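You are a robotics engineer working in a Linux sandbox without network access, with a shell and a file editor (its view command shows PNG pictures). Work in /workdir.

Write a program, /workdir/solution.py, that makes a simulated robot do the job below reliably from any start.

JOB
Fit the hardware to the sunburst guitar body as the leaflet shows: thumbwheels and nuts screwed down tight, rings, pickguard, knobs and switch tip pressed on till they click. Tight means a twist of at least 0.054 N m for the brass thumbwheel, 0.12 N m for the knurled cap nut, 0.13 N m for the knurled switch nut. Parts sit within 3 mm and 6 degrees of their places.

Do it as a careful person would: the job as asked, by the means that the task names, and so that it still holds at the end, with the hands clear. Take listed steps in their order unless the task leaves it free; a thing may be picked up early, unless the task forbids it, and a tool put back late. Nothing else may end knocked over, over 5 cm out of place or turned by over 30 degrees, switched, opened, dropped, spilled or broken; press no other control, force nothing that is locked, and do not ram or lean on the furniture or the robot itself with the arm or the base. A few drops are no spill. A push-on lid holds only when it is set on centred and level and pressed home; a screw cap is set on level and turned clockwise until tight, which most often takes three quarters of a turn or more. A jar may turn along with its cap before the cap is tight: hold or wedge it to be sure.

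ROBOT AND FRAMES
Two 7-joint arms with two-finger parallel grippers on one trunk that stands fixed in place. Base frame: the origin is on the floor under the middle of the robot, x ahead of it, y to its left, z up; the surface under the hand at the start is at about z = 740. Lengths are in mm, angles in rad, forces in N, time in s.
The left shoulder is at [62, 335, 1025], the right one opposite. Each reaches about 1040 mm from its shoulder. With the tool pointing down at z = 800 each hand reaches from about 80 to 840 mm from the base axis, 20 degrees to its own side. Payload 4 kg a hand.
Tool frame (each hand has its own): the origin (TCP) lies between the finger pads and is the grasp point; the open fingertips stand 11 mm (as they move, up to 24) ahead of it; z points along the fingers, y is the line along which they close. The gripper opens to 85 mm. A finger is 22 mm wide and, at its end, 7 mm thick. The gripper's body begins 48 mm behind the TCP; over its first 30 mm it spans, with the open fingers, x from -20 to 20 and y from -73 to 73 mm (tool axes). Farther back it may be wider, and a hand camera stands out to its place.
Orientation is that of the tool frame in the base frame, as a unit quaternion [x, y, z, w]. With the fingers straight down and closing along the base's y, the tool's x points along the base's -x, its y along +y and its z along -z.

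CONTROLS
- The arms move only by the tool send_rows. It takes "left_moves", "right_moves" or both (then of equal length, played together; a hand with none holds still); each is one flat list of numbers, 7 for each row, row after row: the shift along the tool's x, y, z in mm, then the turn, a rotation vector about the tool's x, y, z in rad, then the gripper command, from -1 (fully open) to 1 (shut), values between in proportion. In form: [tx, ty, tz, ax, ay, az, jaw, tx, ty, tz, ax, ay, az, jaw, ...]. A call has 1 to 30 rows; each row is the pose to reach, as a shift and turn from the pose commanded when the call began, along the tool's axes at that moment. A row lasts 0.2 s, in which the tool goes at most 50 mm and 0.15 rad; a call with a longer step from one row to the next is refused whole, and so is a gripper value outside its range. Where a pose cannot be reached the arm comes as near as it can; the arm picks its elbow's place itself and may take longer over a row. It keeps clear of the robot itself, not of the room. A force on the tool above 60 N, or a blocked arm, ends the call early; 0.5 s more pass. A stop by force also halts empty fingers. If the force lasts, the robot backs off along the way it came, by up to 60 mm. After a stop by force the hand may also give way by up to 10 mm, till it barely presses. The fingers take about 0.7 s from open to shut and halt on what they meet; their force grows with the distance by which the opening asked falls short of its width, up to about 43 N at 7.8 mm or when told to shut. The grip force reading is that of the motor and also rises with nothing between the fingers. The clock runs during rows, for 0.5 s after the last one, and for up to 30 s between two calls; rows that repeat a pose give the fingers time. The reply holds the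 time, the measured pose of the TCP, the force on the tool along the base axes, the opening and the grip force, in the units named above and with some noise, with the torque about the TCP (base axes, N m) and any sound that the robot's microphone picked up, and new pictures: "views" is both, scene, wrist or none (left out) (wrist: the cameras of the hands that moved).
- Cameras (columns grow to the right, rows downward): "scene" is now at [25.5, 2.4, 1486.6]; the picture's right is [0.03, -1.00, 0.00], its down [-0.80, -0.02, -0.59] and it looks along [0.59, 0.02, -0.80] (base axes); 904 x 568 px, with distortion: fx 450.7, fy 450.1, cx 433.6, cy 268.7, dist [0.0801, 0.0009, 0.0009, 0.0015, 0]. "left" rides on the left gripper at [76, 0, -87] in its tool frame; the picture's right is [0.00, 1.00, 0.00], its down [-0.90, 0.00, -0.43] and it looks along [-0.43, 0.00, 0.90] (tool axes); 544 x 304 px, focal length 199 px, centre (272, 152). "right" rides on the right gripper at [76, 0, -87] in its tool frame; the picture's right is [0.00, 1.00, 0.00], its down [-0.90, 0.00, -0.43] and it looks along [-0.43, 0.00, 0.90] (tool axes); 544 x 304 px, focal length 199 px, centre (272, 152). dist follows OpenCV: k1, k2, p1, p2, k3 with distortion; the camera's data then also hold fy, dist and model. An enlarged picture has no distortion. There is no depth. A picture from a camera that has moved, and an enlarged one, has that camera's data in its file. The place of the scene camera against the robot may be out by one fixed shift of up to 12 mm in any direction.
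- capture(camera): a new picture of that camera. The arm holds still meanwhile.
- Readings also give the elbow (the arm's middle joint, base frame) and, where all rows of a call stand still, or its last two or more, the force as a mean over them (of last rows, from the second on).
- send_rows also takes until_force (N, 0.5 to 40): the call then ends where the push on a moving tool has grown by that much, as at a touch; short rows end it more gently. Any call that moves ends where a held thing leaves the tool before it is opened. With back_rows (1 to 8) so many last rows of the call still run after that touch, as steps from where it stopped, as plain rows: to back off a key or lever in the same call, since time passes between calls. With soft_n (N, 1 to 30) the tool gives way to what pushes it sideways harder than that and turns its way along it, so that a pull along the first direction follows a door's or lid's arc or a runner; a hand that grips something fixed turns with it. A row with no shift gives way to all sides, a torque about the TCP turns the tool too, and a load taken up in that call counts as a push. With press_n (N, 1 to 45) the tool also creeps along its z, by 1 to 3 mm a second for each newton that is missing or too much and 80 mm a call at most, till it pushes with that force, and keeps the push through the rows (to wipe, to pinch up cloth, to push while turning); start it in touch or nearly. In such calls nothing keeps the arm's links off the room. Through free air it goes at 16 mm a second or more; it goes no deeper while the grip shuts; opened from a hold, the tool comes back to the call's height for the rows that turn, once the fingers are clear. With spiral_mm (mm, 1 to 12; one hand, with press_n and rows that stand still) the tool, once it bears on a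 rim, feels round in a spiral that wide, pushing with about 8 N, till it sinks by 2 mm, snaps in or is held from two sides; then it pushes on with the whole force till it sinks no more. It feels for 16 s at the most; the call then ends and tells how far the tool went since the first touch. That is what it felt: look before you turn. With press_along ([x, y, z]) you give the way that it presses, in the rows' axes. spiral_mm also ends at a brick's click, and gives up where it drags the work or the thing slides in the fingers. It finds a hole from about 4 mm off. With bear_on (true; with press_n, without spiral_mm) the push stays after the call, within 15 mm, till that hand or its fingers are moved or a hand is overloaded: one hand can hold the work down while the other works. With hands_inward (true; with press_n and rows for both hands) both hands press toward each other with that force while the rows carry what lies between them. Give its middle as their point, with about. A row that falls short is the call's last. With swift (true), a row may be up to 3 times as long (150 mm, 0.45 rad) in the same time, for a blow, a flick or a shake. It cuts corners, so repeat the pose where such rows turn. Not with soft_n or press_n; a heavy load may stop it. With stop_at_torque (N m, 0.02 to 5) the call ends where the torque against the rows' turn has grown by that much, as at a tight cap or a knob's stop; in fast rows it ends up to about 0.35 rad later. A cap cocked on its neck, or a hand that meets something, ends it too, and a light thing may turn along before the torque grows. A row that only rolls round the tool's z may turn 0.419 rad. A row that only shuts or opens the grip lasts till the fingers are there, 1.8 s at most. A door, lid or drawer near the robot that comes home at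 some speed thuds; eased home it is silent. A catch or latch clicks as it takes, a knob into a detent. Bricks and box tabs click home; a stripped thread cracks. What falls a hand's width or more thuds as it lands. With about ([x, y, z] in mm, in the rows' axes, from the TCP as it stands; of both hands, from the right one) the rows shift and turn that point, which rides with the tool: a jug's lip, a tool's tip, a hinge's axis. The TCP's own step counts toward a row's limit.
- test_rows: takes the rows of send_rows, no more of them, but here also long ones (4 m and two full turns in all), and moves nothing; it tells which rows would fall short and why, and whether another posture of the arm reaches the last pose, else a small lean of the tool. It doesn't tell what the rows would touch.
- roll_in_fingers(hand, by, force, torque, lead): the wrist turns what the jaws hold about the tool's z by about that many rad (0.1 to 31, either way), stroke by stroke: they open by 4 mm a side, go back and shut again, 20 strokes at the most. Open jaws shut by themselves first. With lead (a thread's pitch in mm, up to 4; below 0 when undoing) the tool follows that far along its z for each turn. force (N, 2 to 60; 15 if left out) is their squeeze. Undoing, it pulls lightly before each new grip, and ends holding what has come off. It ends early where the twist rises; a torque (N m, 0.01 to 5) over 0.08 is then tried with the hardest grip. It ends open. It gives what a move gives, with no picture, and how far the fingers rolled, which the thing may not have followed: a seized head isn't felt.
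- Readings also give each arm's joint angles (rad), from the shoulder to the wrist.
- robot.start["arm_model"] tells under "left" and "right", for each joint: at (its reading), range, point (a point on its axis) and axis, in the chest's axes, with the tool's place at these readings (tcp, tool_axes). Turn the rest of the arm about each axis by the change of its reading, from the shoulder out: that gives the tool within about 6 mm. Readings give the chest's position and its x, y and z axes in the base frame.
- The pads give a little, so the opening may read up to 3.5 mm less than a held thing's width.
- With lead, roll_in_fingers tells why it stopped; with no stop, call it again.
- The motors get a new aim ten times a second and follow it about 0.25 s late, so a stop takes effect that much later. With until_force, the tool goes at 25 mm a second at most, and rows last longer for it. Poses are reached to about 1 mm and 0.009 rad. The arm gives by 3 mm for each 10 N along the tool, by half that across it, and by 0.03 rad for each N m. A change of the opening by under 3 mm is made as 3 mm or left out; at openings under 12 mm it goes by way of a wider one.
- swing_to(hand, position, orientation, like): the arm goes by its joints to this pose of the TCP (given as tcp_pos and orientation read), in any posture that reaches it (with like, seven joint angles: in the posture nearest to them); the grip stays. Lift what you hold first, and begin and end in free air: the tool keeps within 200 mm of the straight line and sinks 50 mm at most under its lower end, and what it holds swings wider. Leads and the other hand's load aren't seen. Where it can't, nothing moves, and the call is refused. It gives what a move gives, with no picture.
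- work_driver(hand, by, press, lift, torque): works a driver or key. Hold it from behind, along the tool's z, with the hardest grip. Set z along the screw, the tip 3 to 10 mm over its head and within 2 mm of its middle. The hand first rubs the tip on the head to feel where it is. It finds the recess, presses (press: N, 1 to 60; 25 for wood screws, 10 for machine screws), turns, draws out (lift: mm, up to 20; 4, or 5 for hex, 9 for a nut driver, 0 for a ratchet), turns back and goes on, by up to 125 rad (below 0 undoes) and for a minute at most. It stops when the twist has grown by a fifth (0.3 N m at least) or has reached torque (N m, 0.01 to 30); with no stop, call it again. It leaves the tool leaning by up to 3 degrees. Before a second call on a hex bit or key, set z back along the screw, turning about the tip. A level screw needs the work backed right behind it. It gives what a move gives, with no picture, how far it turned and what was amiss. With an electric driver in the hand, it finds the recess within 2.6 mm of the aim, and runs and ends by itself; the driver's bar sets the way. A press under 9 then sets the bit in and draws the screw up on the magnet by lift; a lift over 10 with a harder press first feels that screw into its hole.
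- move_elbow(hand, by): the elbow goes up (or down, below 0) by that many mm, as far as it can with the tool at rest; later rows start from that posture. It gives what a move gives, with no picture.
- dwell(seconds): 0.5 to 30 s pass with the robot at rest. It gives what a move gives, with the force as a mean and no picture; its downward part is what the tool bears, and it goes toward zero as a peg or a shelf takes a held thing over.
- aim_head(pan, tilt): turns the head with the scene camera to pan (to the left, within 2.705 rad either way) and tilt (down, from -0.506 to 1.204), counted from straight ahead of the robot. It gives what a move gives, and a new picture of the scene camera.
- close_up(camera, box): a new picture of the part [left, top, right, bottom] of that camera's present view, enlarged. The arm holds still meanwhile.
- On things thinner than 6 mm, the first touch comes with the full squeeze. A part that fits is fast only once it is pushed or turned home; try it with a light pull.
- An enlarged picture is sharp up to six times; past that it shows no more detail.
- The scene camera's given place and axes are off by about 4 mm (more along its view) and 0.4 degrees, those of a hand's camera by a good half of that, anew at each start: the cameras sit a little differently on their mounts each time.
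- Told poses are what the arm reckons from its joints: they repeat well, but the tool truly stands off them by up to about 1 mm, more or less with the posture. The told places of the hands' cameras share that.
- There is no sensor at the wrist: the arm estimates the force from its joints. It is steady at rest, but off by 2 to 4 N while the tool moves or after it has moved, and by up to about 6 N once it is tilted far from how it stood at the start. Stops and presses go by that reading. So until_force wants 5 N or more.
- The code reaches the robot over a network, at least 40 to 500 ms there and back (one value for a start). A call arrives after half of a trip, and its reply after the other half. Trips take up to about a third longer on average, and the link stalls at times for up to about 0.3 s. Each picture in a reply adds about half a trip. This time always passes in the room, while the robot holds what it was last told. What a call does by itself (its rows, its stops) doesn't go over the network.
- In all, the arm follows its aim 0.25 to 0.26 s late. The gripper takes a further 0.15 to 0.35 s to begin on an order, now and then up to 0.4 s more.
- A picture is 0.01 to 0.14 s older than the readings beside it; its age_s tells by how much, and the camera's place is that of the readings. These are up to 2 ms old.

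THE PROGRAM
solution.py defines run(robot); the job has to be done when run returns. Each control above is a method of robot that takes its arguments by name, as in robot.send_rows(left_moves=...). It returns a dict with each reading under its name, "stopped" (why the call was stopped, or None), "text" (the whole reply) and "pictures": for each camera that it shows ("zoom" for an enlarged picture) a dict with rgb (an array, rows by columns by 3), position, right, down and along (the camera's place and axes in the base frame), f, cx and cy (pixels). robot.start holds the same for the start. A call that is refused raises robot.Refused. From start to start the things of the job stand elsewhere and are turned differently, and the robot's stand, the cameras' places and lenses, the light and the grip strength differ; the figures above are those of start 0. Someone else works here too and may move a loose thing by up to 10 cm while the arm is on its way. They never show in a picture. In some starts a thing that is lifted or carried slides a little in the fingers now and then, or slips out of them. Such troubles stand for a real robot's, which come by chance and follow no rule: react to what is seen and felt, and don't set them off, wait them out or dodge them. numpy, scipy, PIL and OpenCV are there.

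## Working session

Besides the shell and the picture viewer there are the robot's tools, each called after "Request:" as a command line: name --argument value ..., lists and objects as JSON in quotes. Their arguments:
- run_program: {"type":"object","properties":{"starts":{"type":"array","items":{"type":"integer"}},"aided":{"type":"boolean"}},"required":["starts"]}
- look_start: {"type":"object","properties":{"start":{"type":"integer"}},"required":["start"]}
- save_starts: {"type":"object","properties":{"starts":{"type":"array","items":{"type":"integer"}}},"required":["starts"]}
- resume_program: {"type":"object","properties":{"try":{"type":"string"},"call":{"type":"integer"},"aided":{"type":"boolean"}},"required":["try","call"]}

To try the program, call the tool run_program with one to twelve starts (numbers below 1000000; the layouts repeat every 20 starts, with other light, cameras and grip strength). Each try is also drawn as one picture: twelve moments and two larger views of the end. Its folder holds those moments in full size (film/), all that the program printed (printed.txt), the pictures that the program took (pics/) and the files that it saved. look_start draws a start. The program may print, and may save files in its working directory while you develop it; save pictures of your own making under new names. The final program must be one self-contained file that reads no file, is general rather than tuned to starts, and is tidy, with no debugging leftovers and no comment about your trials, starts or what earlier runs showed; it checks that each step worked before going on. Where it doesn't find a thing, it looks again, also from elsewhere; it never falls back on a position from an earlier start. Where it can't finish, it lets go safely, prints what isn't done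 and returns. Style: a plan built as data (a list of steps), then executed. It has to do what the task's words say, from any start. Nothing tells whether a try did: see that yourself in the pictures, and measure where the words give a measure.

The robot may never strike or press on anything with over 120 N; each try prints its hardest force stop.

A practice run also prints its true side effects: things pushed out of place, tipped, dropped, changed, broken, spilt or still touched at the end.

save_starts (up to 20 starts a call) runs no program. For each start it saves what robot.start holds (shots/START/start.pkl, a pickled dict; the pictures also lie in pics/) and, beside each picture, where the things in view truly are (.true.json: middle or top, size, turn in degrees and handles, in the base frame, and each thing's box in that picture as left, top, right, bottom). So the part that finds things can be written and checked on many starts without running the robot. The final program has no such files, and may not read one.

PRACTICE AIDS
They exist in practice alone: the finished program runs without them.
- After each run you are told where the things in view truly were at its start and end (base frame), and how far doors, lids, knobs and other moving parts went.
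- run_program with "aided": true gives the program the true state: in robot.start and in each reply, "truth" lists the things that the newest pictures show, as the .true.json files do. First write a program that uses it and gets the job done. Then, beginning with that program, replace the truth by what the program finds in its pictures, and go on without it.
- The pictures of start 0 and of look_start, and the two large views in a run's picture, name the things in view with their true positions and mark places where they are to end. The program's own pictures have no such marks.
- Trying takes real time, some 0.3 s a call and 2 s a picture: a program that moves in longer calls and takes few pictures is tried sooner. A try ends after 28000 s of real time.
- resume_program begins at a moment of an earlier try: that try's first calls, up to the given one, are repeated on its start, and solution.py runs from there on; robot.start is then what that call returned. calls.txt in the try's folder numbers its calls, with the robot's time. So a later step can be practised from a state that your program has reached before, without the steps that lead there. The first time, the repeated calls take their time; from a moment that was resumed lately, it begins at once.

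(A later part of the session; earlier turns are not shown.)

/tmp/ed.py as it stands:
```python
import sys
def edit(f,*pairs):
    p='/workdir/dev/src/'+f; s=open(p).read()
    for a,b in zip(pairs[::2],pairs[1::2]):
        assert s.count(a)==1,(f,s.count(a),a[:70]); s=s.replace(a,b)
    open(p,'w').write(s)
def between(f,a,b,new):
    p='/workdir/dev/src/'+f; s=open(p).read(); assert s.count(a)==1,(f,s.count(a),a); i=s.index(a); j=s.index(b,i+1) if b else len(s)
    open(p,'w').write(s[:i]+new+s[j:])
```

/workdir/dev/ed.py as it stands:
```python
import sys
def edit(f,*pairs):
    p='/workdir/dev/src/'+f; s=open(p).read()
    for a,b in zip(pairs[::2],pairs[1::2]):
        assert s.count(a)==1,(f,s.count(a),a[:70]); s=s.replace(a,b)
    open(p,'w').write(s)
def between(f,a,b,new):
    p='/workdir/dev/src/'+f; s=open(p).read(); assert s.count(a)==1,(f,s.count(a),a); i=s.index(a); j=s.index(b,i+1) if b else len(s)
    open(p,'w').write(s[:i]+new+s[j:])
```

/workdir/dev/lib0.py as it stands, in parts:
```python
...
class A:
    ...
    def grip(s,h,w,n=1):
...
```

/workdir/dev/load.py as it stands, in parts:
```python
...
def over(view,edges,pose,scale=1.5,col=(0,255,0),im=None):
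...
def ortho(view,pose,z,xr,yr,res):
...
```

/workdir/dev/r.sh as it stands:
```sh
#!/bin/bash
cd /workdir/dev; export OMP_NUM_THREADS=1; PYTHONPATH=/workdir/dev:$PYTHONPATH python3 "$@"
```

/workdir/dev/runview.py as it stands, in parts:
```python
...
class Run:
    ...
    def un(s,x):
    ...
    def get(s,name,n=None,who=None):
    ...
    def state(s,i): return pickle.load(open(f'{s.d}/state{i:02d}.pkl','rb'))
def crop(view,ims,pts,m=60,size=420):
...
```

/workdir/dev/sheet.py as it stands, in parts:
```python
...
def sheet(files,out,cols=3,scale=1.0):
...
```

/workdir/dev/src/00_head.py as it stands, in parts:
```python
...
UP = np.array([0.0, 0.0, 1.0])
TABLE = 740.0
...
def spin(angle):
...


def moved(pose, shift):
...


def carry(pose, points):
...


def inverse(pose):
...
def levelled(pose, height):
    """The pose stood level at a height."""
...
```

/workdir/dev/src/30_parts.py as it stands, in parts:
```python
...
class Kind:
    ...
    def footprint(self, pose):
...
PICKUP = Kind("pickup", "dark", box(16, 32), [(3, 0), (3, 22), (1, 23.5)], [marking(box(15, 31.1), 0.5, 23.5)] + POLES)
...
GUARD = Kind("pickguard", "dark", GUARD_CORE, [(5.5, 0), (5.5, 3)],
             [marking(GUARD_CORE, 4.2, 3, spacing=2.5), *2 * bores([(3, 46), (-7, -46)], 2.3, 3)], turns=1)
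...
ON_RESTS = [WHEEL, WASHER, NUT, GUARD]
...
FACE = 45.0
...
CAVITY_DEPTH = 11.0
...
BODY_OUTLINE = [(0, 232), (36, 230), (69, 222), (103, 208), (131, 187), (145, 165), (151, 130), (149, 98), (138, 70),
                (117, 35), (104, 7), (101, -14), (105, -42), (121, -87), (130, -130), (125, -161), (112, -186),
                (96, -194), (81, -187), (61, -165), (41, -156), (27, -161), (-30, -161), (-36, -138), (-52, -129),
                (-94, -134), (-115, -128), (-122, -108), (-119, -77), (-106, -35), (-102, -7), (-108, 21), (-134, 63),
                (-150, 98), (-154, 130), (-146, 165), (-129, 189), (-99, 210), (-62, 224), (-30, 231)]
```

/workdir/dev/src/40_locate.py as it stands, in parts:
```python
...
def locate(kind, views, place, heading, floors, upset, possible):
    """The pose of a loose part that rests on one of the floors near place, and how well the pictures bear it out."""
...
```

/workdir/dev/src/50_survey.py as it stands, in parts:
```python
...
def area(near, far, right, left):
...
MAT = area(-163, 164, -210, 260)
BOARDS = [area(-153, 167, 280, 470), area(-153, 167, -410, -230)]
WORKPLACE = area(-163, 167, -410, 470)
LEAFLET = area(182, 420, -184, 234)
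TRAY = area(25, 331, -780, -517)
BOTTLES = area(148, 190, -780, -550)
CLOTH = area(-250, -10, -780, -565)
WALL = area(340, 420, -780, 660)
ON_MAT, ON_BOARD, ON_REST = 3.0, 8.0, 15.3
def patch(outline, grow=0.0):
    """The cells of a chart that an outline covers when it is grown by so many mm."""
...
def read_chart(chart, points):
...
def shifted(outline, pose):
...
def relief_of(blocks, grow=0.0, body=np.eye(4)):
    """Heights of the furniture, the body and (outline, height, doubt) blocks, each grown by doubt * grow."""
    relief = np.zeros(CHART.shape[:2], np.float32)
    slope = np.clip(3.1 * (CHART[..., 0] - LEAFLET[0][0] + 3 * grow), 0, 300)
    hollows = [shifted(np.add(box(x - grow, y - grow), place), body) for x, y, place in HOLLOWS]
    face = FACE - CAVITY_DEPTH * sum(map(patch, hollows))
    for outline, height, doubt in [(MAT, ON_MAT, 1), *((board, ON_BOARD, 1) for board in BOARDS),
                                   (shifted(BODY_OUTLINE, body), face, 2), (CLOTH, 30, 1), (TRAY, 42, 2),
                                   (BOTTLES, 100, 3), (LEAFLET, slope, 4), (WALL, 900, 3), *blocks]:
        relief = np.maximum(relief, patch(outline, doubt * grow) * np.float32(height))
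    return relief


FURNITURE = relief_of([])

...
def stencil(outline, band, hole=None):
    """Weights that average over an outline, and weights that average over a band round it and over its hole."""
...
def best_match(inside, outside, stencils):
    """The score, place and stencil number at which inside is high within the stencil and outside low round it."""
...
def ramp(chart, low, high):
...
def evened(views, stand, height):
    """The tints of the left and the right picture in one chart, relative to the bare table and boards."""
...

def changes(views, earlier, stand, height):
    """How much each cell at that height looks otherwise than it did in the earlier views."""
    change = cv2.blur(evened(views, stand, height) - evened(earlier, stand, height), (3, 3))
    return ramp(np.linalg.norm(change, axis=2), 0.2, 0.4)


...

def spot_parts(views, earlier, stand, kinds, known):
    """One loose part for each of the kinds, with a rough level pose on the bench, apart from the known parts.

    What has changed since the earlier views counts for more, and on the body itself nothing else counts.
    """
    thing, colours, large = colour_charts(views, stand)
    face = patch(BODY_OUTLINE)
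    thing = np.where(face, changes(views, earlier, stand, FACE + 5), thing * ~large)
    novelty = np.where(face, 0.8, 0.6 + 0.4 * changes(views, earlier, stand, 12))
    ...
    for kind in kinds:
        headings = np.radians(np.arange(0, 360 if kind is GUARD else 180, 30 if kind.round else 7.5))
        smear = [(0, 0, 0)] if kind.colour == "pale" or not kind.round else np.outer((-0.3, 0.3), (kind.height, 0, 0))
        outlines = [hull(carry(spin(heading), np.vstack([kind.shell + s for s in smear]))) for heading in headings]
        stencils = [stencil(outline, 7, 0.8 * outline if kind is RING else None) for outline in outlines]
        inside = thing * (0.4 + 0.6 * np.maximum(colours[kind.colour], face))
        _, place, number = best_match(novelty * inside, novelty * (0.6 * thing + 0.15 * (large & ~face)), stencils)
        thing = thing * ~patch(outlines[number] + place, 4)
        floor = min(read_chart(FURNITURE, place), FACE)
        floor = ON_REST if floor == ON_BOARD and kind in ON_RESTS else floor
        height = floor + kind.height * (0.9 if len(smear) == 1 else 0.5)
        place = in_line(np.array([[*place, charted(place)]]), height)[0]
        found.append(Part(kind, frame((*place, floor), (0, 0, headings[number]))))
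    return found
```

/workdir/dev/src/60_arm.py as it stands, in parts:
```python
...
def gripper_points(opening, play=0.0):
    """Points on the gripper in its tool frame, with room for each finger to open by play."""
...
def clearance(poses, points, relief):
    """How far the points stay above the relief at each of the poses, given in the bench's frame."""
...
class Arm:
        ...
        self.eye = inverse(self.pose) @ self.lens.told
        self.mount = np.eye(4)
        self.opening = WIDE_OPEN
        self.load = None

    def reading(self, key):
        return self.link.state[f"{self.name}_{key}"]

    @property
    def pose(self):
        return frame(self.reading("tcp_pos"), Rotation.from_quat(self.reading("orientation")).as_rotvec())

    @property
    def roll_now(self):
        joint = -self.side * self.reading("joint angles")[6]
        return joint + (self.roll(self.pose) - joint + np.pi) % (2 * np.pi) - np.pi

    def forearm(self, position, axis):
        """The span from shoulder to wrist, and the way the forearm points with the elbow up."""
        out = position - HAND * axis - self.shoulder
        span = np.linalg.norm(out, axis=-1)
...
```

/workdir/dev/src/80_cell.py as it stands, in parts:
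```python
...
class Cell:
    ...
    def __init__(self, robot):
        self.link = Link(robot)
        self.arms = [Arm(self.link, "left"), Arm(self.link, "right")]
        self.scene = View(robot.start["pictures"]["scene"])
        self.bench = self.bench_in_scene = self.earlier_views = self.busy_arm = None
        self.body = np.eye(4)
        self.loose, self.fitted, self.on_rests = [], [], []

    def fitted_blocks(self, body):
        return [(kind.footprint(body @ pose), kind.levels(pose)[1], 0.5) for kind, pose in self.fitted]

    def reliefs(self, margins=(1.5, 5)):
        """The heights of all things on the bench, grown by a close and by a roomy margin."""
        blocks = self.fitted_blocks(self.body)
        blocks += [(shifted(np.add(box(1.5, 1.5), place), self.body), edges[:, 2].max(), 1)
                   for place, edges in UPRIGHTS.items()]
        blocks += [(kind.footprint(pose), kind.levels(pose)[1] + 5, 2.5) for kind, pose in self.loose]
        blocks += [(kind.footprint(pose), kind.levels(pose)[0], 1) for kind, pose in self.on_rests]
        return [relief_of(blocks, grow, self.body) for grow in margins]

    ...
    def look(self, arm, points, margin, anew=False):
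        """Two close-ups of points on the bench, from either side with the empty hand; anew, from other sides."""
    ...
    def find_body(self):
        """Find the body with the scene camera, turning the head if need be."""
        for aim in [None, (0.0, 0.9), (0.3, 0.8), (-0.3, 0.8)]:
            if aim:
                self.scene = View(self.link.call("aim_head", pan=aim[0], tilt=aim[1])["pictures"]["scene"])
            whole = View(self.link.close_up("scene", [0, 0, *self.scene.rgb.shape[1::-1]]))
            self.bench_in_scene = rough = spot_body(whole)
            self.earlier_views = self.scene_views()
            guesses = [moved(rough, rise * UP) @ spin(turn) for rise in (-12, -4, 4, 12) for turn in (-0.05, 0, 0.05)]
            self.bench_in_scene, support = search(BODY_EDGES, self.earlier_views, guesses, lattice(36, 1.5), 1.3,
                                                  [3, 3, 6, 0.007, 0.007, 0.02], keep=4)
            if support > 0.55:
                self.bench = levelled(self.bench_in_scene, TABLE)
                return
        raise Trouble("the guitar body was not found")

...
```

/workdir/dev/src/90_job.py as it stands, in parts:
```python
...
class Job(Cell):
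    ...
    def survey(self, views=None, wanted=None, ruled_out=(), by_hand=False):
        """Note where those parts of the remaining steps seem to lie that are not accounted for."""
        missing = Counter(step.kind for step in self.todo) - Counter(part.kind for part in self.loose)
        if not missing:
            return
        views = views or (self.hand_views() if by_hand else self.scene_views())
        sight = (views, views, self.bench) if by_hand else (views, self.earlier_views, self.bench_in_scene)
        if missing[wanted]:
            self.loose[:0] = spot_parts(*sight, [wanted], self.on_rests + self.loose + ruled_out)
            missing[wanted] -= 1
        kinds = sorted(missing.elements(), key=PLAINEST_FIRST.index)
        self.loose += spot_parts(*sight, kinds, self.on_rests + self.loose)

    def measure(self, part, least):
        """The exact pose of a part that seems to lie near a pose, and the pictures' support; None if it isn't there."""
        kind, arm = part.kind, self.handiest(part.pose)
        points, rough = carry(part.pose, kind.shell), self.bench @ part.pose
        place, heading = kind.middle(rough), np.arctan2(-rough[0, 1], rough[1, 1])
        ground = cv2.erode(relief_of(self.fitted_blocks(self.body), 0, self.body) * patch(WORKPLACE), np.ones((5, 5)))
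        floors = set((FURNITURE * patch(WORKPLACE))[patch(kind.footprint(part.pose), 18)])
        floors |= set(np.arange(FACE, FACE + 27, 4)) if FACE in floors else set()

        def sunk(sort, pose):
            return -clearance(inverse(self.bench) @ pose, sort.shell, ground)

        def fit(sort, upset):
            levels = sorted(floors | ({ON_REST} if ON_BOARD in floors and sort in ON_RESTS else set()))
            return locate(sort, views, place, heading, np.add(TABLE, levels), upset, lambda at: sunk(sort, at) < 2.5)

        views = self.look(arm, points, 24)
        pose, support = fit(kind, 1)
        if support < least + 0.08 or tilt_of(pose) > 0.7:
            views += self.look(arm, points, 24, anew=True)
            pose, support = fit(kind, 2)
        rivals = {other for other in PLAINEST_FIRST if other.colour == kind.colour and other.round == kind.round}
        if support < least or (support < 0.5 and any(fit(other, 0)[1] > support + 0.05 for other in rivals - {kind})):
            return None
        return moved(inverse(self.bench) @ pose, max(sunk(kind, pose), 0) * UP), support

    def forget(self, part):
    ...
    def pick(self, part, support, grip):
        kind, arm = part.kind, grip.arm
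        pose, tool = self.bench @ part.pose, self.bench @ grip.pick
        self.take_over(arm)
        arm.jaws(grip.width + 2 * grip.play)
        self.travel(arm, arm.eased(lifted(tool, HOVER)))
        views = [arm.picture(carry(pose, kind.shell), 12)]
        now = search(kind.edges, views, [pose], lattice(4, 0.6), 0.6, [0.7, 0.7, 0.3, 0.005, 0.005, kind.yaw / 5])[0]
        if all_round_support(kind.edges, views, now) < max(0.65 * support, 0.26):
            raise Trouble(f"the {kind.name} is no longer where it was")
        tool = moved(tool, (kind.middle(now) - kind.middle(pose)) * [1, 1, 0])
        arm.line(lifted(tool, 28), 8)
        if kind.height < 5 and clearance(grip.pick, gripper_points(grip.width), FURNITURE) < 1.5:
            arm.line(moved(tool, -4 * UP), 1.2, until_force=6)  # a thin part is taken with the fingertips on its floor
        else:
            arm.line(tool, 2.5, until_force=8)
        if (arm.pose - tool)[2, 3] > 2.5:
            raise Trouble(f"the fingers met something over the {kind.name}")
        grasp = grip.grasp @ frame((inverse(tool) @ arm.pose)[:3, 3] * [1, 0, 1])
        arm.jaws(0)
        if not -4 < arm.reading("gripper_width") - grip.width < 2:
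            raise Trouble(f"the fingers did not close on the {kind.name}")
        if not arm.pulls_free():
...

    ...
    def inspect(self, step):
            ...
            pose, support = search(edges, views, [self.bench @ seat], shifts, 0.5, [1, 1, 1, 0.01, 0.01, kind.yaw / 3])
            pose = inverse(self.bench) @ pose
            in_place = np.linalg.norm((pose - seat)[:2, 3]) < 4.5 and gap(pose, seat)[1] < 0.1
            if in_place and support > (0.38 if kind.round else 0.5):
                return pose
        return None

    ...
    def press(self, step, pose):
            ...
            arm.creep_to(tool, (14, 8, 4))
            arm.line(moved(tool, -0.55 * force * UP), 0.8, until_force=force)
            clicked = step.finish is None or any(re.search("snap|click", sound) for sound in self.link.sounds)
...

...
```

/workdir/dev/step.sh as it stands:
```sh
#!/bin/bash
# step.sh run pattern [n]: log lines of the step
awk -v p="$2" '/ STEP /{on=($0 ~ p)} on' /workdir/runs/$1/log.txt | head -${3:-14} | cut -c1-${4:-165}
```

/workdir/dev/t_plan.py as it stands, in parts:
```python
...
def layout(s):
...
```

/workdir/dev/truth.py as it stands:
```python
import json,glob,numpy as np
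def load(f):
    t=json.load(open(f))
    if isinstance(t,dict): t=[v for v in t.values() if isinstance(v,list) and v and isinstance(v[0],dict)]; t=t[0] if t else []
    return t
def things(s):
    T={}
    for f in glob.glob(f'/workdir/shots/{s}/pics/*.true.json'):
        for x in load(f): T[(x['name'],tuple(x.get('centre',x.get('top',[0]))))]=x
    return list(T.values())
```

```bash
cd /workdir/dev; ./step.sh 022_start14 'STEP pickup ' 26 190; for s in 0 9 10; do echo == $s; ./step.sh 022_start$s 'switch tip' 40 170 | cut -c1-170; done
```

```text
[348 1053s] STEP pickup (0, 46.9) real 1850
[356 1067s]    locate pickup [321.  417.7 740.3] t0 off [ 4.  3. -8.] sup 0.00 1s
[360 1075s]    locate pickup [321.  417.6 740.1] t0 off [ 4.  3. -8.] sup 0.00 11s
[364 1094s]    spot_parts picku[ 130 -120] 2s
[368 1104s]    locate pickup [ 599.9 -129.3  743. ] t0 off [ 17. -10.   0.] sup 0.12 5s
[372 1114s]    locate pickup [ 598.8 -129.5  743. ] t0 off [ 16. -10.  -0.] sup 0.00 44s
[375 1147s]    spot_parts picku[-88 319] 2s
[375 1147s]    spot_parts pickg[211 392] picku[ 62 323] picku[ 92 488] picku[-135  414] washe[   6 -274] gold [  83 -442] gold [  16 -457] black[   6 -330] nut[-190 -228] tip[  44 -298] 5s
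[379 1159s]    locate pickup [363.  319.6 748.1] t0 off [-1.  0.  0.] sup 0.31 1s
[383 1167s]    locate pickup [363.2 319.3 748. ] t0 off [-1.  0. -0.] sup 0.30 12s
[386 1182s]    spot_parts picku[199 418] 2s
[386 1182s]    spot_parts pickg[-76 324] picku[ 62 323] picku[ 92 491] picku[-135  414] washe[   6 -274] gold [  83 -442] gold [  16 -457] black[217 358] nut[   7 -331] tip[  44 -298] 4s
[390 1195s]    locate pickup [663.6 424.8 740. ] t0 off [13.  7.  0.] sup 0.18 1s
[394 1202s]    locate pickup [651.7 417.6 764. ] t106 off [12.  0.  9.] sup 0.24 13s
[397 1218s]    spot_parts picku[197 344] 2s
[397 1218s]    spot_parts pickg[207 403] picku[ 62 323] picku[ 92 491] picku[-135  414] washe[   6 -274] gold [  83 -442] gold [  16 -457] black[-57 329] nut[   7 -331] tip[  44 -298] 4s
[401 1231s]    locate pickup [659.9 347.2 740. ] t0 off [11.  3.  0.] sup 0.16 1s
[406 1242s]    locate pickup [658.3 350.1 739.7] t0 off [ 9.  6. -0.] sup 0.16 12s
[411 1264s]    spot_parts picku[203 417] 2s
[411 1264s]    spot_parts pickg[202 381] picku[ 65 324] picku[ 88 490] picku[-127  415] washe[   6 -275] gold [  14 -458] gold [  80 -444] black[-168 -538] nut[   6 -329] tip[  46 -298] 5s
[416 1280s]    locate pickup [668.4 420.4 740. ] t0 off [14.  3. -0.] sup 0.18 2s
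[420 1287s]    locate pickup [668.6 419.  739.9] t0 off [14.  1. -0.] sup 0.16 13s
[425 1309s]    spot_parts picku[198 348] 2s
[425 1309s]    spot_parts pickg[199 400] picku[ 65 324] picku[ 89 490] picku[-127  415] washe[   6 -276] gold [  14 -458] gold [  80 -444] black[-171 -540] nut[   6 -329] tip[  46 -298] 4s
[430 1324s]    locate pickup [659.4 349.2 740. ] t0 off [ 9.  0. -0.] sup 0.17 2s
[435 1336s]    locate pickup [658.  351.9 739.7] t0 off [ 8.  3. -0.] sup 0.17 13s
== 0
[756 1726s] STEP switch tip (85.8, -115) real 2948
[764 1740s]    locate switch tip [ 738.6 -293.   740. ] t0 off [ 1.  0. -0.] sup 0.46 2s
[764 1740s]    plan direct right cost 0.25 w 12/4 tips [ 0.  -0.   3.6] pitch 0 pick tilt 0 2s
[768 1751s]    pick shift [ 0.12 -0.76 -0.01] turn [ 0.1  0.  -0. ] sup 0.72
[778 1770s]    sight_seat shift [-2.15 -2.58  0.5 ] turn [-0. -0. -0.] sup 0.73
[779 1770s]    refit_held d [ 0.35 -0.72  0.  ] turn [-0.  0.  0.] sup 0.64 0s
[784 1779s]     r until7 [ 636.4 -117.4  835.8] F [-0.8, -1.0, 4.6] w 11.30 el 1281 
[785 1788s]     r press9 [ 637.1 -117.1  832.6] F [0.8, -0.6, 0.7] w 11.30 el 1275 ['the right : [0.7, 0.2, -2.8]', 'stop 8 : it sank and bears again, or is held from two
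[792 1797s]    inspect shift [-0.19  0.06  5.23] turn [-0.2 -0.1 -0. ] sup 0.78
[798 1812s]     r until30 [ 638.9 -116.3  845.6] F [-4.8, -1.7, 21.2] w 0.00 el 1287 
[799 1813s]     r  [ 635.2 -117.9  845.6] F [-0.2, -0.8, -1.4] w 0.00 el 1285 ['heard: snap']
[802 1823s]     r until40 [ 638.6 -116.9  840.8] F [-6.1, -1.4, 23.7] w 0.00 el 1286 
[808 1830s]    inspect shift [-0.03  0.31  0.24] turn [-0.  0. -0.] sup 0.74
[811 1836s] END left 0 real 3133
== 9
[833 1933s] STEP switch tip (85.8, -115) real 3142
[841 1946s]    locate switch tip [ 557.6 -374.8  753.3] t85 off [-0. -2. -2.] sup 0.67 2s
[845 1954s]    locate switch tip [ 557.5 -374.9  753.4] t85 off [-0. -2. -2.] sup 0.46 3s
[845 1954s]    plan direct left cost 1.93 w 12/4 tips [-0.  -3.3  2.8] pitch 45 pick tilt 40 6s
[850 1976s]    pick shift [-1.18  0.44 -0.11] turn [ 0.1  0.1 -0. ] sup 0.58
[859 1995s]    sight_seat shift [-0.5  -0.2  -0.27] turn [-0. -0. -0.] sup 0.68
[860 1995s]    refit_held d [ 0.21 -1.07 -0.  ] turn [0. 0. 0.] sup 0.60 0s
[865 2004s]     l until7 [ 588.4 -144.5  827.9] F [-0.2, -0.6, 1.6] w 11.20 el 1203 ['stop 10 : the force on the tool changed by as much as was as']
[866 2014s]     l press9 [ 589.  -144.1  822.2] F [-1.2, -0.2, 2.8] w 11.20 el 1194 ['the left : [0.4, 0.3, -5.6]', 'heard: snap', 'stop 8 : it sank and bears again, or i
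[873 2028s]    inspect shift [-0.5  -0.02  0.24] turn [-0.1 -0.3 -0. ] sup 0.60
[879 2042s]     r until30 [ 589.7 -164.4  840.3] F [-5.5, -1.5, 23.8] w 0.00 el 1324 
[885 2050s]    inspect shift [-0.14 -0.06 -0.83] turn [-0.2 -0.1 -0. ] sup 0.75
[888 2056s] END left 0 real 3347
== 10
[773 1780s] STEP switch tip (85.8, -115) real 3043
[781 1794s]    locate switch tip [ 504.2 -348.5  752.3] t81 off [ 2. -1. -3.] sup 0.49 1s
[785 1801s]    locate switch tip [ 503.4 -348.4  752.1] t83 off [ 1. -1. -3.] sup 0.43 3s
[785 1801s]    plan direct right cost 1.91 w 12/4 tips [-0.  -5.4  4.8] pitch 35 pick tilt 48 6s
[788 1818s]    pick shift [-1.35 -1.61  0.29] turn [-0. -0. -0.] sup 0.43
[798 1837s]    sight_seat shift [-1.16 -0.69 -0.71] turn [-0.  0.  0.] sup 0.70
[799 1837s]    refit_held d [ 0.11  0.71 -0.  ] turn [0.  0.1 0. ] sup 0.65 0s
[804 1846s]     r until7 [533.  -96.3 833.5] F [-1.0, -2.9, 1.4] w 10.50 el 1208 ['stop 9 : the force on the tool changed by as much as was ask']
[805 1855s]     r press9 [534.2 -88.2 828.8] F [-1.4, 0.8, 1.7] w 0.00 el 1201 ['the right : [0.9, 8.1, -4.4]', 'heard: snap', 'stop 8 : the held thing left the tool; the
[805 1855s] !! TROUBLE the switch tip slipped from the fingers
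[814 1875s]    follow_body shift [0.3  0.39 0.33] turn [ 0.  -0.  -0.2] sup 0.71
[818 1880s]    inspect shift [ 0.11 -0.59  2.49] turn [ 0.3 -0.3 -0. ] sup 0.61
[824 1896s]     r until30 [ 539.  -116.   840.6] F [-2.6, -2.8, 23.2] w 0.00 el 1318 
[830 1904s]    inspect shift [-0.   -0.26 -0.83] turn [ 0.2  0.2 -0. ] sup 0.53
[833 1910s] END left 0 real 3236
```

View /workdir/runs/022_start10/film.png

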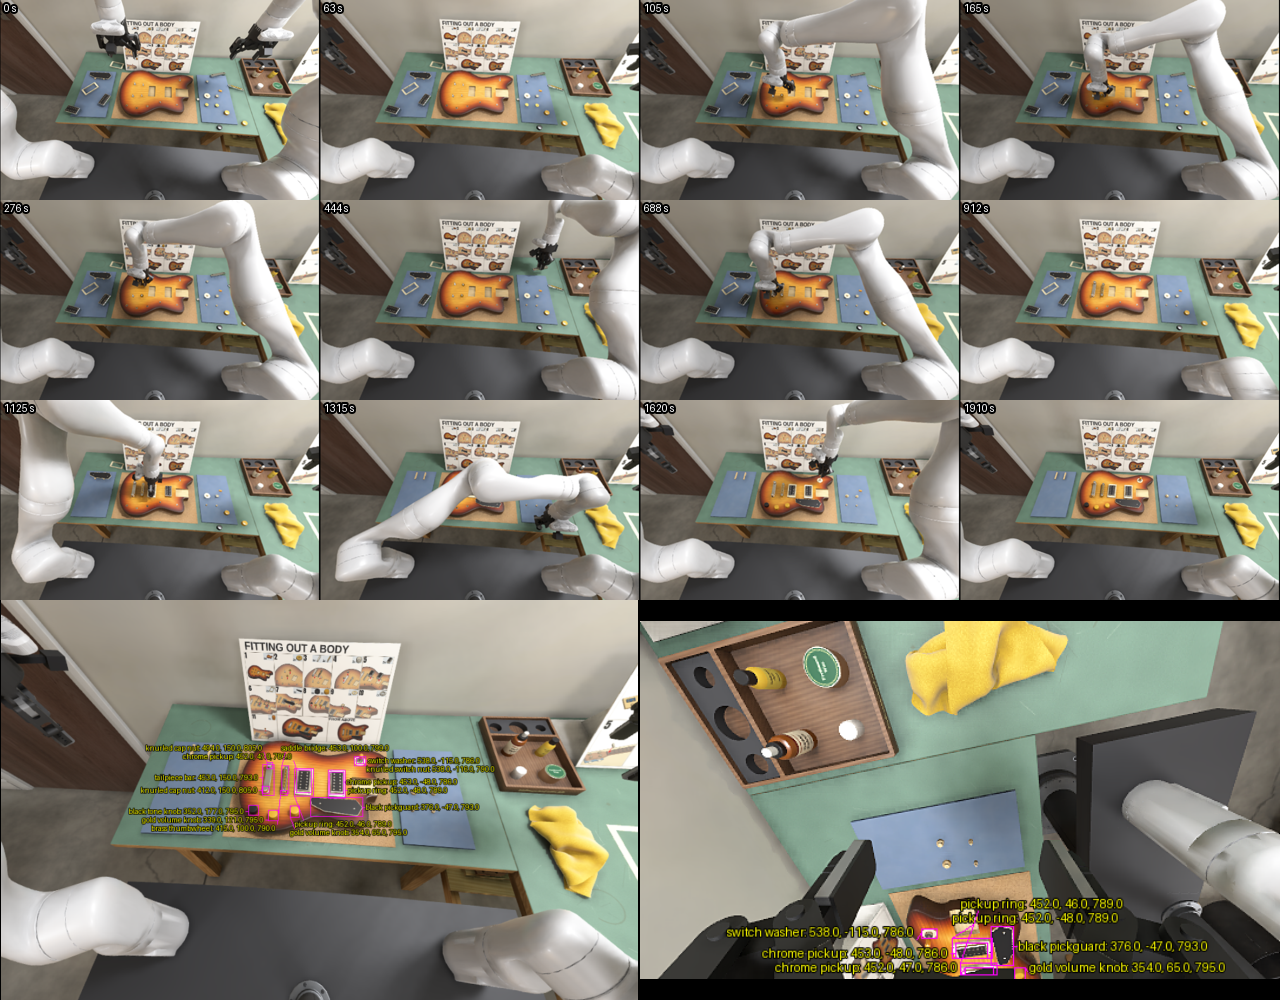

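```bash
cd /workdir/dev; cat > /tmp/b.py <<'EOF'
from runview import *
from sheet import sheet
R=Run('022_start14')
ims=[]
for n in (356,379):
    _,a,_,r=R.get('locate',n)[0]
    for v in a[1]:
        im=over(v,PICKUP.edges,r[0],1.0); ims.append((str(n),crop(v,[im],carry(r[0],PICKUP.shell),110,400)[0]))
st=R.state(6); 
sp=R.get('spot_parts')[0]; v=sp[1][0][0]
o=ortho(v,st['bis'],8,(-220,340),(150,600),0.8); 
for b in BOARDS[:1]:
    p=np.array([((600-y)/0.8,(340-x)/0.8) for x,y in b],np.int32); cv2.polylines(o,[p],True,(0,0,255),1)
ims.append(('ortho',cv2.resize(o,(400,400*o.shape[0]//o.shape[1]))))
sheet(ims,'/tmp/s.png',3,1)
EOF
./r.sh /tmp/b.py; cat > /tmp/g.py <<'EOF'
from t_plan import *
for s in range(20):
    b,parts=layout(s); T=things(s)
    print(s,' '.join('%s(%d,%d,%d)'%(t['name'].split()[-1][:5],*carry(inverse(b),t['centre']).round()) for t in T if t['name'] in('black pickguard','chrome pickup','pickup ring')))
EOF
./r.sh /tmp/g.py
```

```text
0 picku(251,329,12) picku(-115,299,20) ring(-51,507,8) ring(-132,411,12) pickg(128,373,17)
1 picku(-117,419,20) picku(-115,301,20) ring(21,427,12) ring(0,332,12) pickg(110,377,17)
2 picku(-145,396,20) picku(-9,506,17) ring(5,378,12) ring(-131,498,9) pickg(100,386,17)
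3 picku(-54,412,20) picku(91,500,12) ring(258,323,4) ring(224,450,4) pickg(123,372,17)
4 picku(232,323,12) picku(-8,510,12) ring(28,410,12) ring(-96,449,12) pickg(123,372,17)
5 picku(-8,405,20) picku(-6,496,17) ring(265,328,4) ring(-116,321,12) pickg(123,372,17)
6 picku(-143,408,20) picku(-57,267,18) ring(-114,513,4) ring(7,376,12) pickg(123,372,17)
7 picku(-162,478,20) picku(-110,302,20) ring(10,461,12) ring(-6,337,12) pickg(106,375,17)
8 picku(-94,461,20) picku(-116,291,20) ring(-2,333,12) ring(62,504,4) pickg(123,372,17)
9 picku(-141,471,20) picku(35,432,20) ring(212,301,4) ring(-37,406,12) pickg(104,389,17)
10 picku(-135,468,20) picku(-63,313,20) ring(219,303,4) ring(15,423,12) pickg(113,387,17)
11 picku(-154,487,17) picku(-83,373,20) ring(7,503,9) ring(6,304,12) pickg(123,372,17)
12 picku(-131,415,20) picku(-53,516,12) ring(-145,300,12) ring(-8,301,12) pickg(123,372,17)
13 picku(-151,359,20) picku(29,508,12) ring(12,420,12) ring(-91,510,4) pickg(123,372,17)
14 picku(-131,418,12) picku(-87,320,19) ring(89,489,12) ring(65,325,12) pickg(196,387,17)
15 picku(-22,363,20) picku(-52,502,16) ring(41,515,4) ring(208,316,8) pickg(123,372,17)
16 picku(-153,502,12) picku(-131,382,20) ring(23,504,4) ring(245,346,4) pickg(123,372,17)
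17 picku(-60,454,20) picku(-149,428,20) ring(41,495,10) ring(-4,279,11) pickg(118,378,17)
18 picku(-83,506,12) picku(-62,301,20) ring(231,319,4) ring(35,348,12) pickg(123,372,17)
19 picku(-91,507,12) picku(-82,348,20) ring(33,399,12) ring(22,302,12) pickg(123,372,17)./r.sh: line 2:  6597 Killed                     PYTHONPATH=/workdir/dev:$PYTHONPATH python3 "$@"
```

View /tmp/s.png

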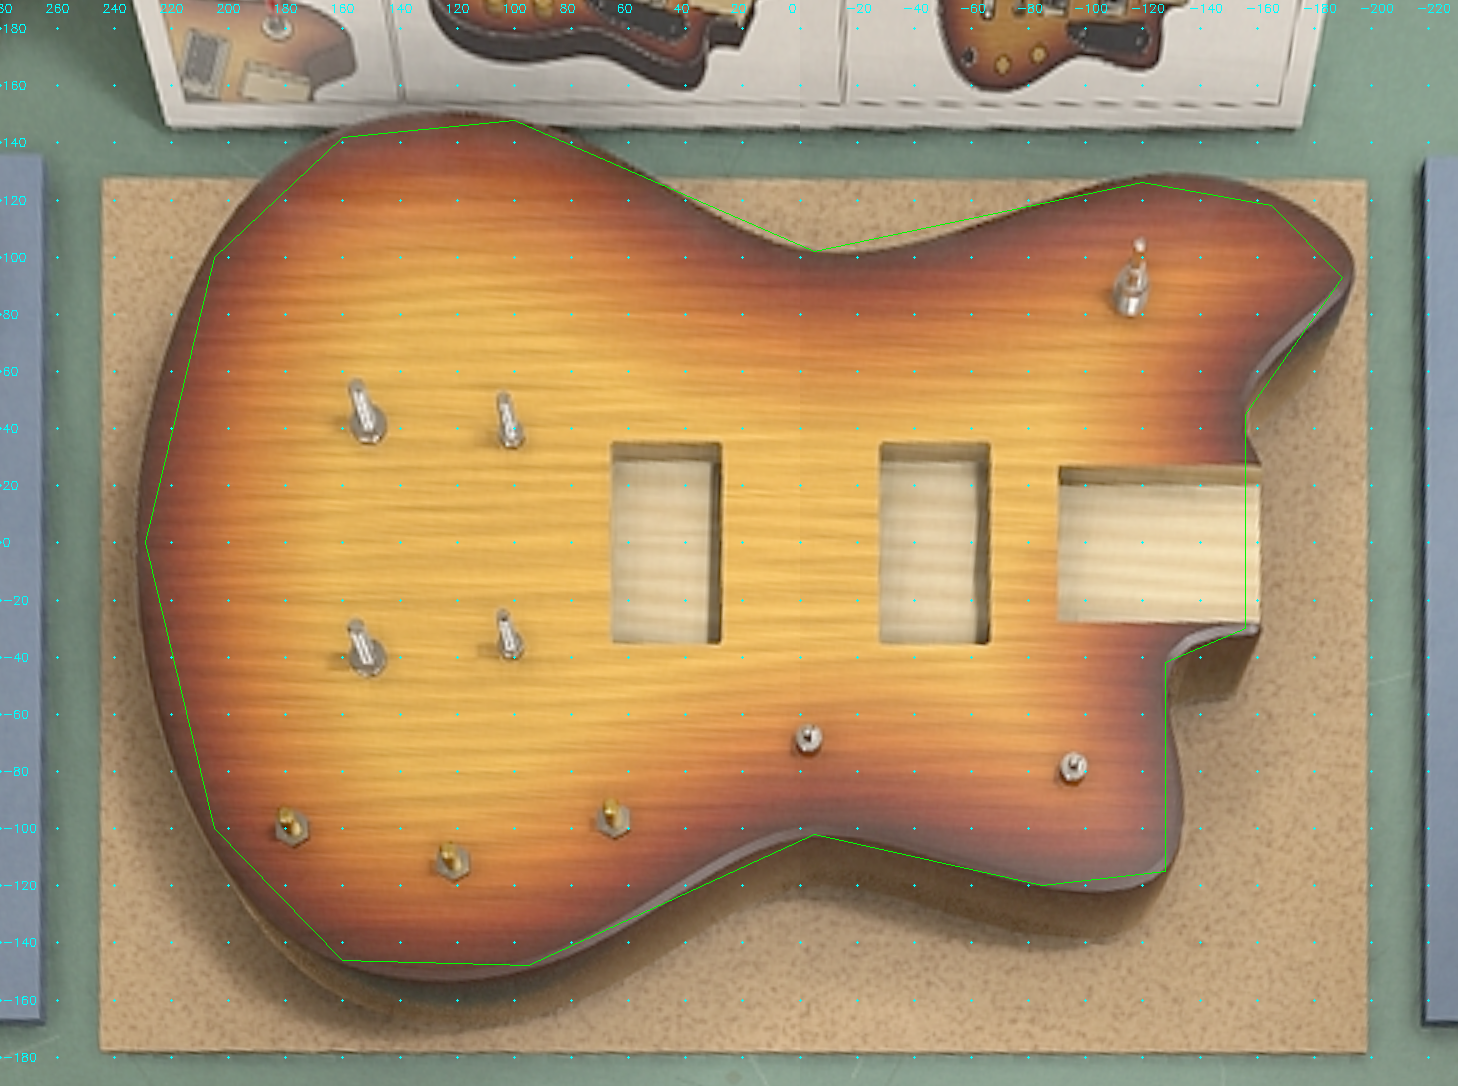

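```bash
cd /workdir/dev; rm /tmp/s.png; sed -i "s/sp=R.get('spot_parts')\[0\]/sp=R.get('spot_parts',364)[0]/" /tmp/b.py; ./r.sh /tmp/b.py; du -sh /workdir/runs/022_start14; df -h /workdir | tail -1
```

```text
320M	/workdir/runs/022_start14
/dev/vda        252G  3.8G   78G   5% /
```

View /tmp/s.png

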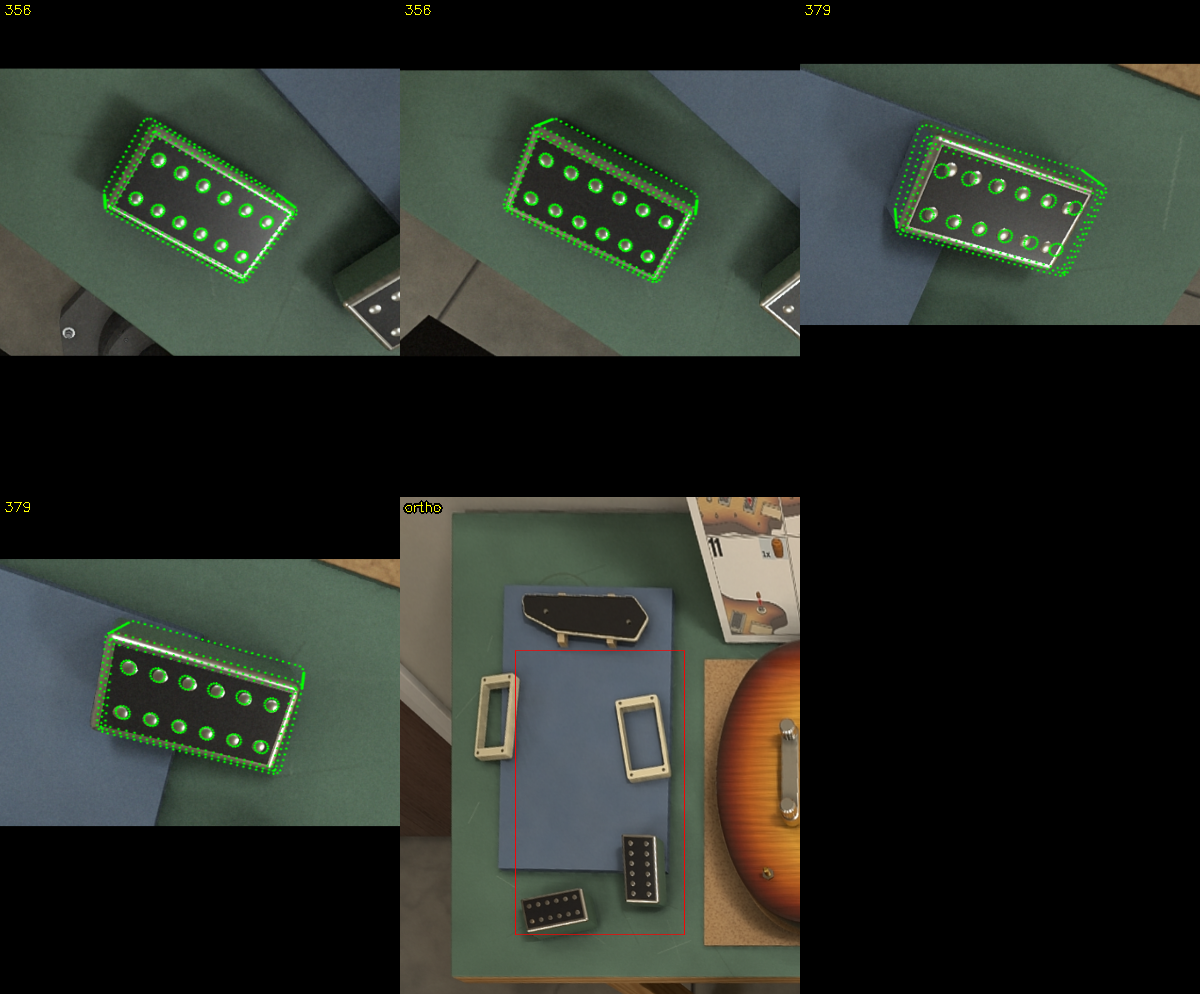

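```bash
cd /workdir/dev; for s in 0 9 10; do echo == $s; ./step.sh 022_start$s 'pickguard|switch washer' 40 150 | grep -v "STEP\|pick shift" | cut -d']' -f2- | cut -c3-135; done; echo; ./step.sh 022_start9 'pickup ring' 14 150 | cut -d']' -f2- | cut -c3-135
```

```text
== 0
  locate pickguard [678.8 369.7 755.6] t0 off [2. 0. 0.] sup 0.68 1s
  plan direct left cost 0.61 w 45/4 tips [ 0.  -0.  -1.2] pitch 0 pick tilt 0 1s
  sight_seat shift [-0.28  0.42  0.51] turn [-0.  -0.  -0.1] sup 0.73
  refit_held d [ 0.56 -0.24  0.  ] turn [ 0.1 -0.   0.1] sup 0.82 0s
   l until7 [479.1 -51.6 816.2] F [1.1, 0.5, 0.7] w 44.90 el 1306 
  inspect shift [-0.28 -0.51  1.  ] turn [ 0.5 -0.1  0.3] sup 0.82
   l until30 [479.8 -51.9 817.5] F [-4.9, 5.4, 23.6] w 0.00 el 1291 ['heard: snap']
  inspect shift [-0.37  0.02 -0.08] turn [-0.2 -0.2  0.1] sup 0.68
  locate switch washer [ 554.5 -275.   755.1] t0 off [ 1.  0. -0.] sup 0.80 2s
  plan direct right cost 0.08 w 34/4 tips [ 0.  -0.  -2.8] pitch 0 pick tilt 0 1s
  sight_seat shift [-0.87  0.47  0.27] turn [ 0.  0. -0.] sup 0.50
  refit_held d [ 0.01 -0.16 -0.  ] turn [ 0.  0. -0.] sup 0.63 0s
   r until7 [ 639.6 -114.5  809.7] F [-0.3, 0.3, -0.2] w 33.90 el 1268 
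  inspect shift [-0.22  0.15 -0.53] turn [0.1 0.2 0. ] sup 0.71
== 9
  locate pickguard [607.8 335.9 755.5] t0 off [-1. -1.  0.] sup 0.68 2s
  plan direct left cost 0.63 w 45/4 tips [ 0.  -0.  -1.2] pitch 0 pick tilt 0 1s
   l  [608.2 336.2 817.7] F [-1.1, -1.1, 2.0] w 33.60 el 1317 ['stop 4 : the held thing left the tool; the commanded pose is']
! TROUBLE the pickguard slipped from the fingers
  follow_body shift [ 0.73 -0.52  0.32] turn [-0.  -0.   0.4] sup 0.73
  locate pickguard [607.4 330.7 755.3] t0 off [-0. -5. -0.] sup 0.73 2s
  plan direct left cost 1.98 w 45/4 tips [ 0.  -0.   0.2] pitch 0 pick tilt 0 9s
  sight_seat shift [-0.13  0.2   0.11] turn [ 0.  -0.  -0.1] sup 0.71
  refit_held d [-0.15 -1.98  0.  ] turn [0.  0.  1.9] sup 0.83 1s
   l until7 [428.5 -98.6 815.8] F [-0.4, -0.5, 2.9] w 44.80 el 1294 
  inspect shift [-0.36 -0.3   1.09] turn [0.5 0.2 0.2] sup 0.80
   l until30 [ 428.3 -101.   817.3] F [-6.5, 7.2, 25.6] w 0.00 el 1258 ['heard: snap']
  inspect shift [ 0.15 -0.32 -0.02] turn [-0.2 -0.1  0.2] sup 0.70
  locate switch washer [ 509.7 -324.9  755.3] t0 off [ 1. -0.  0.] sup 0.75 1s
  plan direct right cost 0.07 w 34/4 tips [ 0.  -0.  -2.8] pitch 0 pick tilt 0 2s
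  sight_seat shift [ 0.87 -0.15  0.2 ] turn [ 0.  0. -0.] sup 0.56
  refit_held d [-0.25 -0.15  0.  ] turn [-0. -0.  0.] sup 0.61 0s
   r until7 [ 589.7 -164.   810. ] F [0.3, 0.3, 0.9] w 32.90 el 1312 
  inspect shift [ 0.17 -0.07 -0.32] turn [-0.3  0.1 -0. ] sup 0.71
== 10
  locate pickguard [567.4 383.7 755.3] t0 off [2. 1. 0.] sup 0.68 2s
  plan direct left cost 0.61 w 45/4 tips [ 0.  -0.  -1.2] pitch 0 pick tilt 0 1s
  sight_seat shift [-0.39  0.19 -0.76] turn [ 0.  -0.   0.2] sup 0.69
  refit_held d [-0.02 -1.08  0.  ] turn [ 0.  -0.   0.2] sup 0.79 0s
   l until7 [378.6 -48.4 814.3] F [0.0, 2.3, 0.2] w 44.70 el 1330 
  inspect shift [ 0.16 -0.61  0.74] turn [ 0.6 -0.1  0.3] sup 0.82
   l until30 [379.  -49.6 818.1] F [-1.1, 3.3, 3.5] w 0.00 el 1294 ['heard: snap', 'stop 27 : the force on the tool changed by as muc
  inspect shift [ 0.07 -0.33  0.4 ] turn [ 0.1 -0.1  0.4] sup 0.68
  locate switch washer [ 460.5 -275.1  755.2] t0 off [ 1. -1. -0.] sup 0.58 1s
  plan direct right cost 0.07 w 34/4 tips [ 0.  -0.  -2.8] pitch 0 pick tilt 0 2s
  sight_seat shift [ 0.24 -0.41  0.17] turn [-0. -0. -0.] sup 0.55
  refit_held d [0.13 1.24 3.63] turn [-0.4 -0.  -0. ] sup 0.57 0s
   r until7 [ 540.4 -116.8  808.6] F [-1.7, -0.5, 4.4] w 31.50 el 1328 
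   r press9 [ 540.3 -117.1  808.6] F [2.7, 1.8, 7.6] w 31.50 el 1328 ['the right : [-0.2, -0.3, 0.1]']
  inspect shift [ 0.14 -0.57 -0.91] turn [0. 0. 0.] sup 0.66

TEP pickup ring (0, 46.9) real 1972
  locate pickup ring [465.5 355.7 747.9] t0 off [ 1. -0. -0.] sup 0.71 1s
  plan direct left cost 0.29 w 47/4 tips [ 0.  -0.   1.8] pitch 0 pick tilt 0 1s
  pick shift [ 0.27  0.06 -0.33] turn [ 0.2 -0.   0. ] sup 0.83
  sight_seat shift [ 0.05 -0.13  0.41] turn [-0.  -0.   0.1] sup 0.64
  refit_held d [-0.16 -0.23  0.  ] turn [-0.   0.1 -0.2] sup 0.81 0s
   l until7 [501.1  -3.6 811.7] F [-0.4, -0.7, 2.3] w 46.90 el 1308 
  inspect shift [-0.65  0.2   0.67] turn [ 0.3 -0.2 -1. ] sup 0.76
   l until30 [501.6  -4.3 807.4] F [-5.1, 1.5, 26.9] w 75.20 el 1312 ['heard: snap']
   l  [500.4  -3.1 816.7] F [-1.7, -1.4, 2.5] w 75.20 el 1318 ['stop 4 : the held thing left the tool; the commanded pose is']
  inspect shift [-0.01 -0.14 -0.77] turn [-0.   0.3 -0.6] sup 0.69
TEP pickup ring (0, -46.9) real 2085
  locate pickup ring [714.7 250.7 739.7] t0 off [ 2. -1. -0.] sup 0.73 1s
  plan direct left cost 0.77 w 47/4 tips [ 0.  -0.2  2.5] pitch 6 pick tilt 6 0s
```

```bash
cd /workdir/dev; python3 - <<'EOF'
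from ed import *
edit('50_survey.py',
'BOARDS = [area(-153, 167, 280, 470), area(-153, 167, -410, -230)]\nWORKPLACE = area(-163, 167, -410, 470)\n','BOARDS = [area(-153, 167, 280, 470), area(-153, 167, -410, -230)]  # roughly; they are measured at the start\n',
'''    for outline, height, doubt in [(MAT, ON_MAT, 1), *((board, ON_BOARD, 1) for board in BOARDS),
                                   (shifted(BODY_OUTLINE, body), face, 2), (CLOTH, 30, 1), (TRAY, 42, 2),
                                   (BOTTLES, 100, 3), (LEAFLET, slope, 4), (WALL, 900, 3), *blocks]:''',
'''    for outline, height, doubt in [(MAT, ON_MAT, 1), (shifted(BODY_OUTLINE, body), face, 2), (LEAFLET, slope, 4),
                                   (CLOTH, 30, 1), (TRAY, 42, 2), (BOTTLES, 100, 3), (WALL, 900, 3), *blocks]:''',
'FURNITURE = relief_of([])','FURNITURE = relief_of([(board, ON_BOARD, 0) for board in BOARDS])',
'''def changes(views,''','''def spot_boards(views, stand):
    """The blue boards either side of the mat, as blocks."""
    blue = ramp(evened(views, stand, ON_BOARD)[..., 1], -0.05, 0.05)
    headings, blocks = np.radians(np.arange(-5, 6)), []
    for board in BOARDS:
        outlines = [shifted(board - np.mean(board, 0), spin(heading)) for heading in headings]
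        near = blue * patch(board, 140)
        _, place, number = best_match(near, near, [stencil(outline, 12) for outline in outlines])
        blocks.append((outlines[number] + place, ON_BOARD, 1))
    return blocks


def changes(views,''',
'def spot_parts(views, earlier, stand, kinds, known):','def spot_parts(views, earlier, stand, floors, kinds, known):',
'floor = min(read_chart(FURNITURE, place), FACE)','floor = min(read_chart(floors, place), FACE)')
edit('80_cell.py','self.loose, self.fitted, self.on_rests = [], [], []','self.boards, self.loose, self.fitted, self.on_rests = [], [], [], []',
'''    def fitted_blocks(self, body):''','''    @property
    def floors(self):
        return relief_of(self.boards, 0, self.body)

    def fitted_blocks(self, body):''',
'blocks = self.fitted_blocks(self.body)\n','blocks = self.boards + self.fitted_blocks(self.body)\n',
'''                self.bench = levelled(self.bench_in_scene, TABLE)
''','''                self.bench = levelled(self.bench_in_scene, TABLE)
                self.boards = spot_boards(self.earlier_views, self.bench_in_scene)
''')
edit('90_job.py','spot_parts(*sight, [wanted],','spot_parts(*sight, self.floors, [wanted],','spot_parts(*sight, kinds,','spot_parts(*sight, self.floors, kinds,',
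'gripper_points(grip.width), FURNITURE) < 1.5','gripper_points(grip.width), self.floors) < 1.5',
'-0.55 * force * UP','-0.7 * force * UP')
between('90_job.py','        ground = cv2.erode(relief_of(self.fitted','        views = self.look(arm, points, 24)\n','''        ground = cv2.erode(relief_of(self.boards + self.fitted_blocks(self.body), 0, self.body), np.ones((5, 5)))
        solid, near = ground * patch(BODY_OUTLINE), self.floors[patch(kind.footprint(part.pose), 18)]
        floors = {0, ON_MAT, ON_BOARD, FACE - CAVITY_DEPTH, FACE} & set(near) or {0}
        floors |= set(np.arange(FACE, FACE + 27, 4)) if FACE in floors else set()

        def fit(sort, upset):
            levels = sorted(floors | ({ON_REST} if ON_BOARD in floors and sort in ON_RESTS else set()))
            return locate(sort, views, place, heading, np.add(TABLE, levels), upset,
                          lambda at: clearance(inverse(self.bench) @ at, sort.shell, solid) > -2.5)

''')
edit('90_job.py','''        return moved(inverse(self.bench) @ pose, max(sunk(kind, pose), 0) * UP), support
''','''        pose = inverse(self.bench) @ pose
        sunk = -clearance(pose, kind.shell, ground)
        return moved(pose, sunk * (0 < sunk < 2.5) * UP), support
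''')
EOF
cat > /tmp/b.py <<'EOF'
from runview import *
from t_plan import layout
for name in ['022_start14','022_start0','022_start9','022_start10']+['019_start%d'%s for s in (1,2,3,5,13,15,17)]:
    R=Run(name); f=[f for f in R.fits if f[0]=='spot_parts'][0]; a=R.un(f[2])
    print(name,[(b[0].mean(0).round(),round(np.degrees(np.arctan2(*(b[0][1]-b[0][0])[::-1])))) for b in spot_boards(a[0],a[2])], [ (p.pose[:2,3]-(123,372)+(7,375)).round() for p,_ in layout(int(name.split('start')[1]))[1] if p.kind is GUARD])
EOF
./r.sh /tmp/b.py
```

```text
022_start14 [(array([ 78., 390.]), -1), (array([   6., -320.]), 0)] [array([ 80., 390.])]
022_start0 [(array([  6., 374.]), 0), (array([   0., -320.]), 0)] [array([ 12., 376.])]
022_start9 [(array([-14., 394.]), -2), (array([   4., -320.]), 0)] [array([-12., 392.])]
022_start10 [(array([ -4., 386.]), 1), (array([   8., -320.]), 0)] [array([ -3., 390.])]
019_start1 [(array([ -8., 376.]), 1), (array([   4., -318.]), 0)] [array([ -6., 380.])]
019_start2 [(array([-16., 381.]), 4), (array([   4., -318.]), 0)] [array([-16., 389.])]
019_start3 [(array([  6., 374.]), 0), (array([   4., -320.]), 0)] [array([  7., 375.])]
019_start5 [(array([  6., 374.]), 0), (array([   4., -318.]), 0)] [array([  7., 375.])]
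019_start13 [(array([  6., 374.]), 0), (array([   4., -320.]), 0)] [array([  7., 375.])]
019_start15 [(array([  6., 375.]), 0), (array([   4., -318.]), 0)] [array([  7., 375.])]
019_start17 [(array([ 10., 374.]), 1), (array([  12., -322.]), -1)] [array([  2., 381.])]
```

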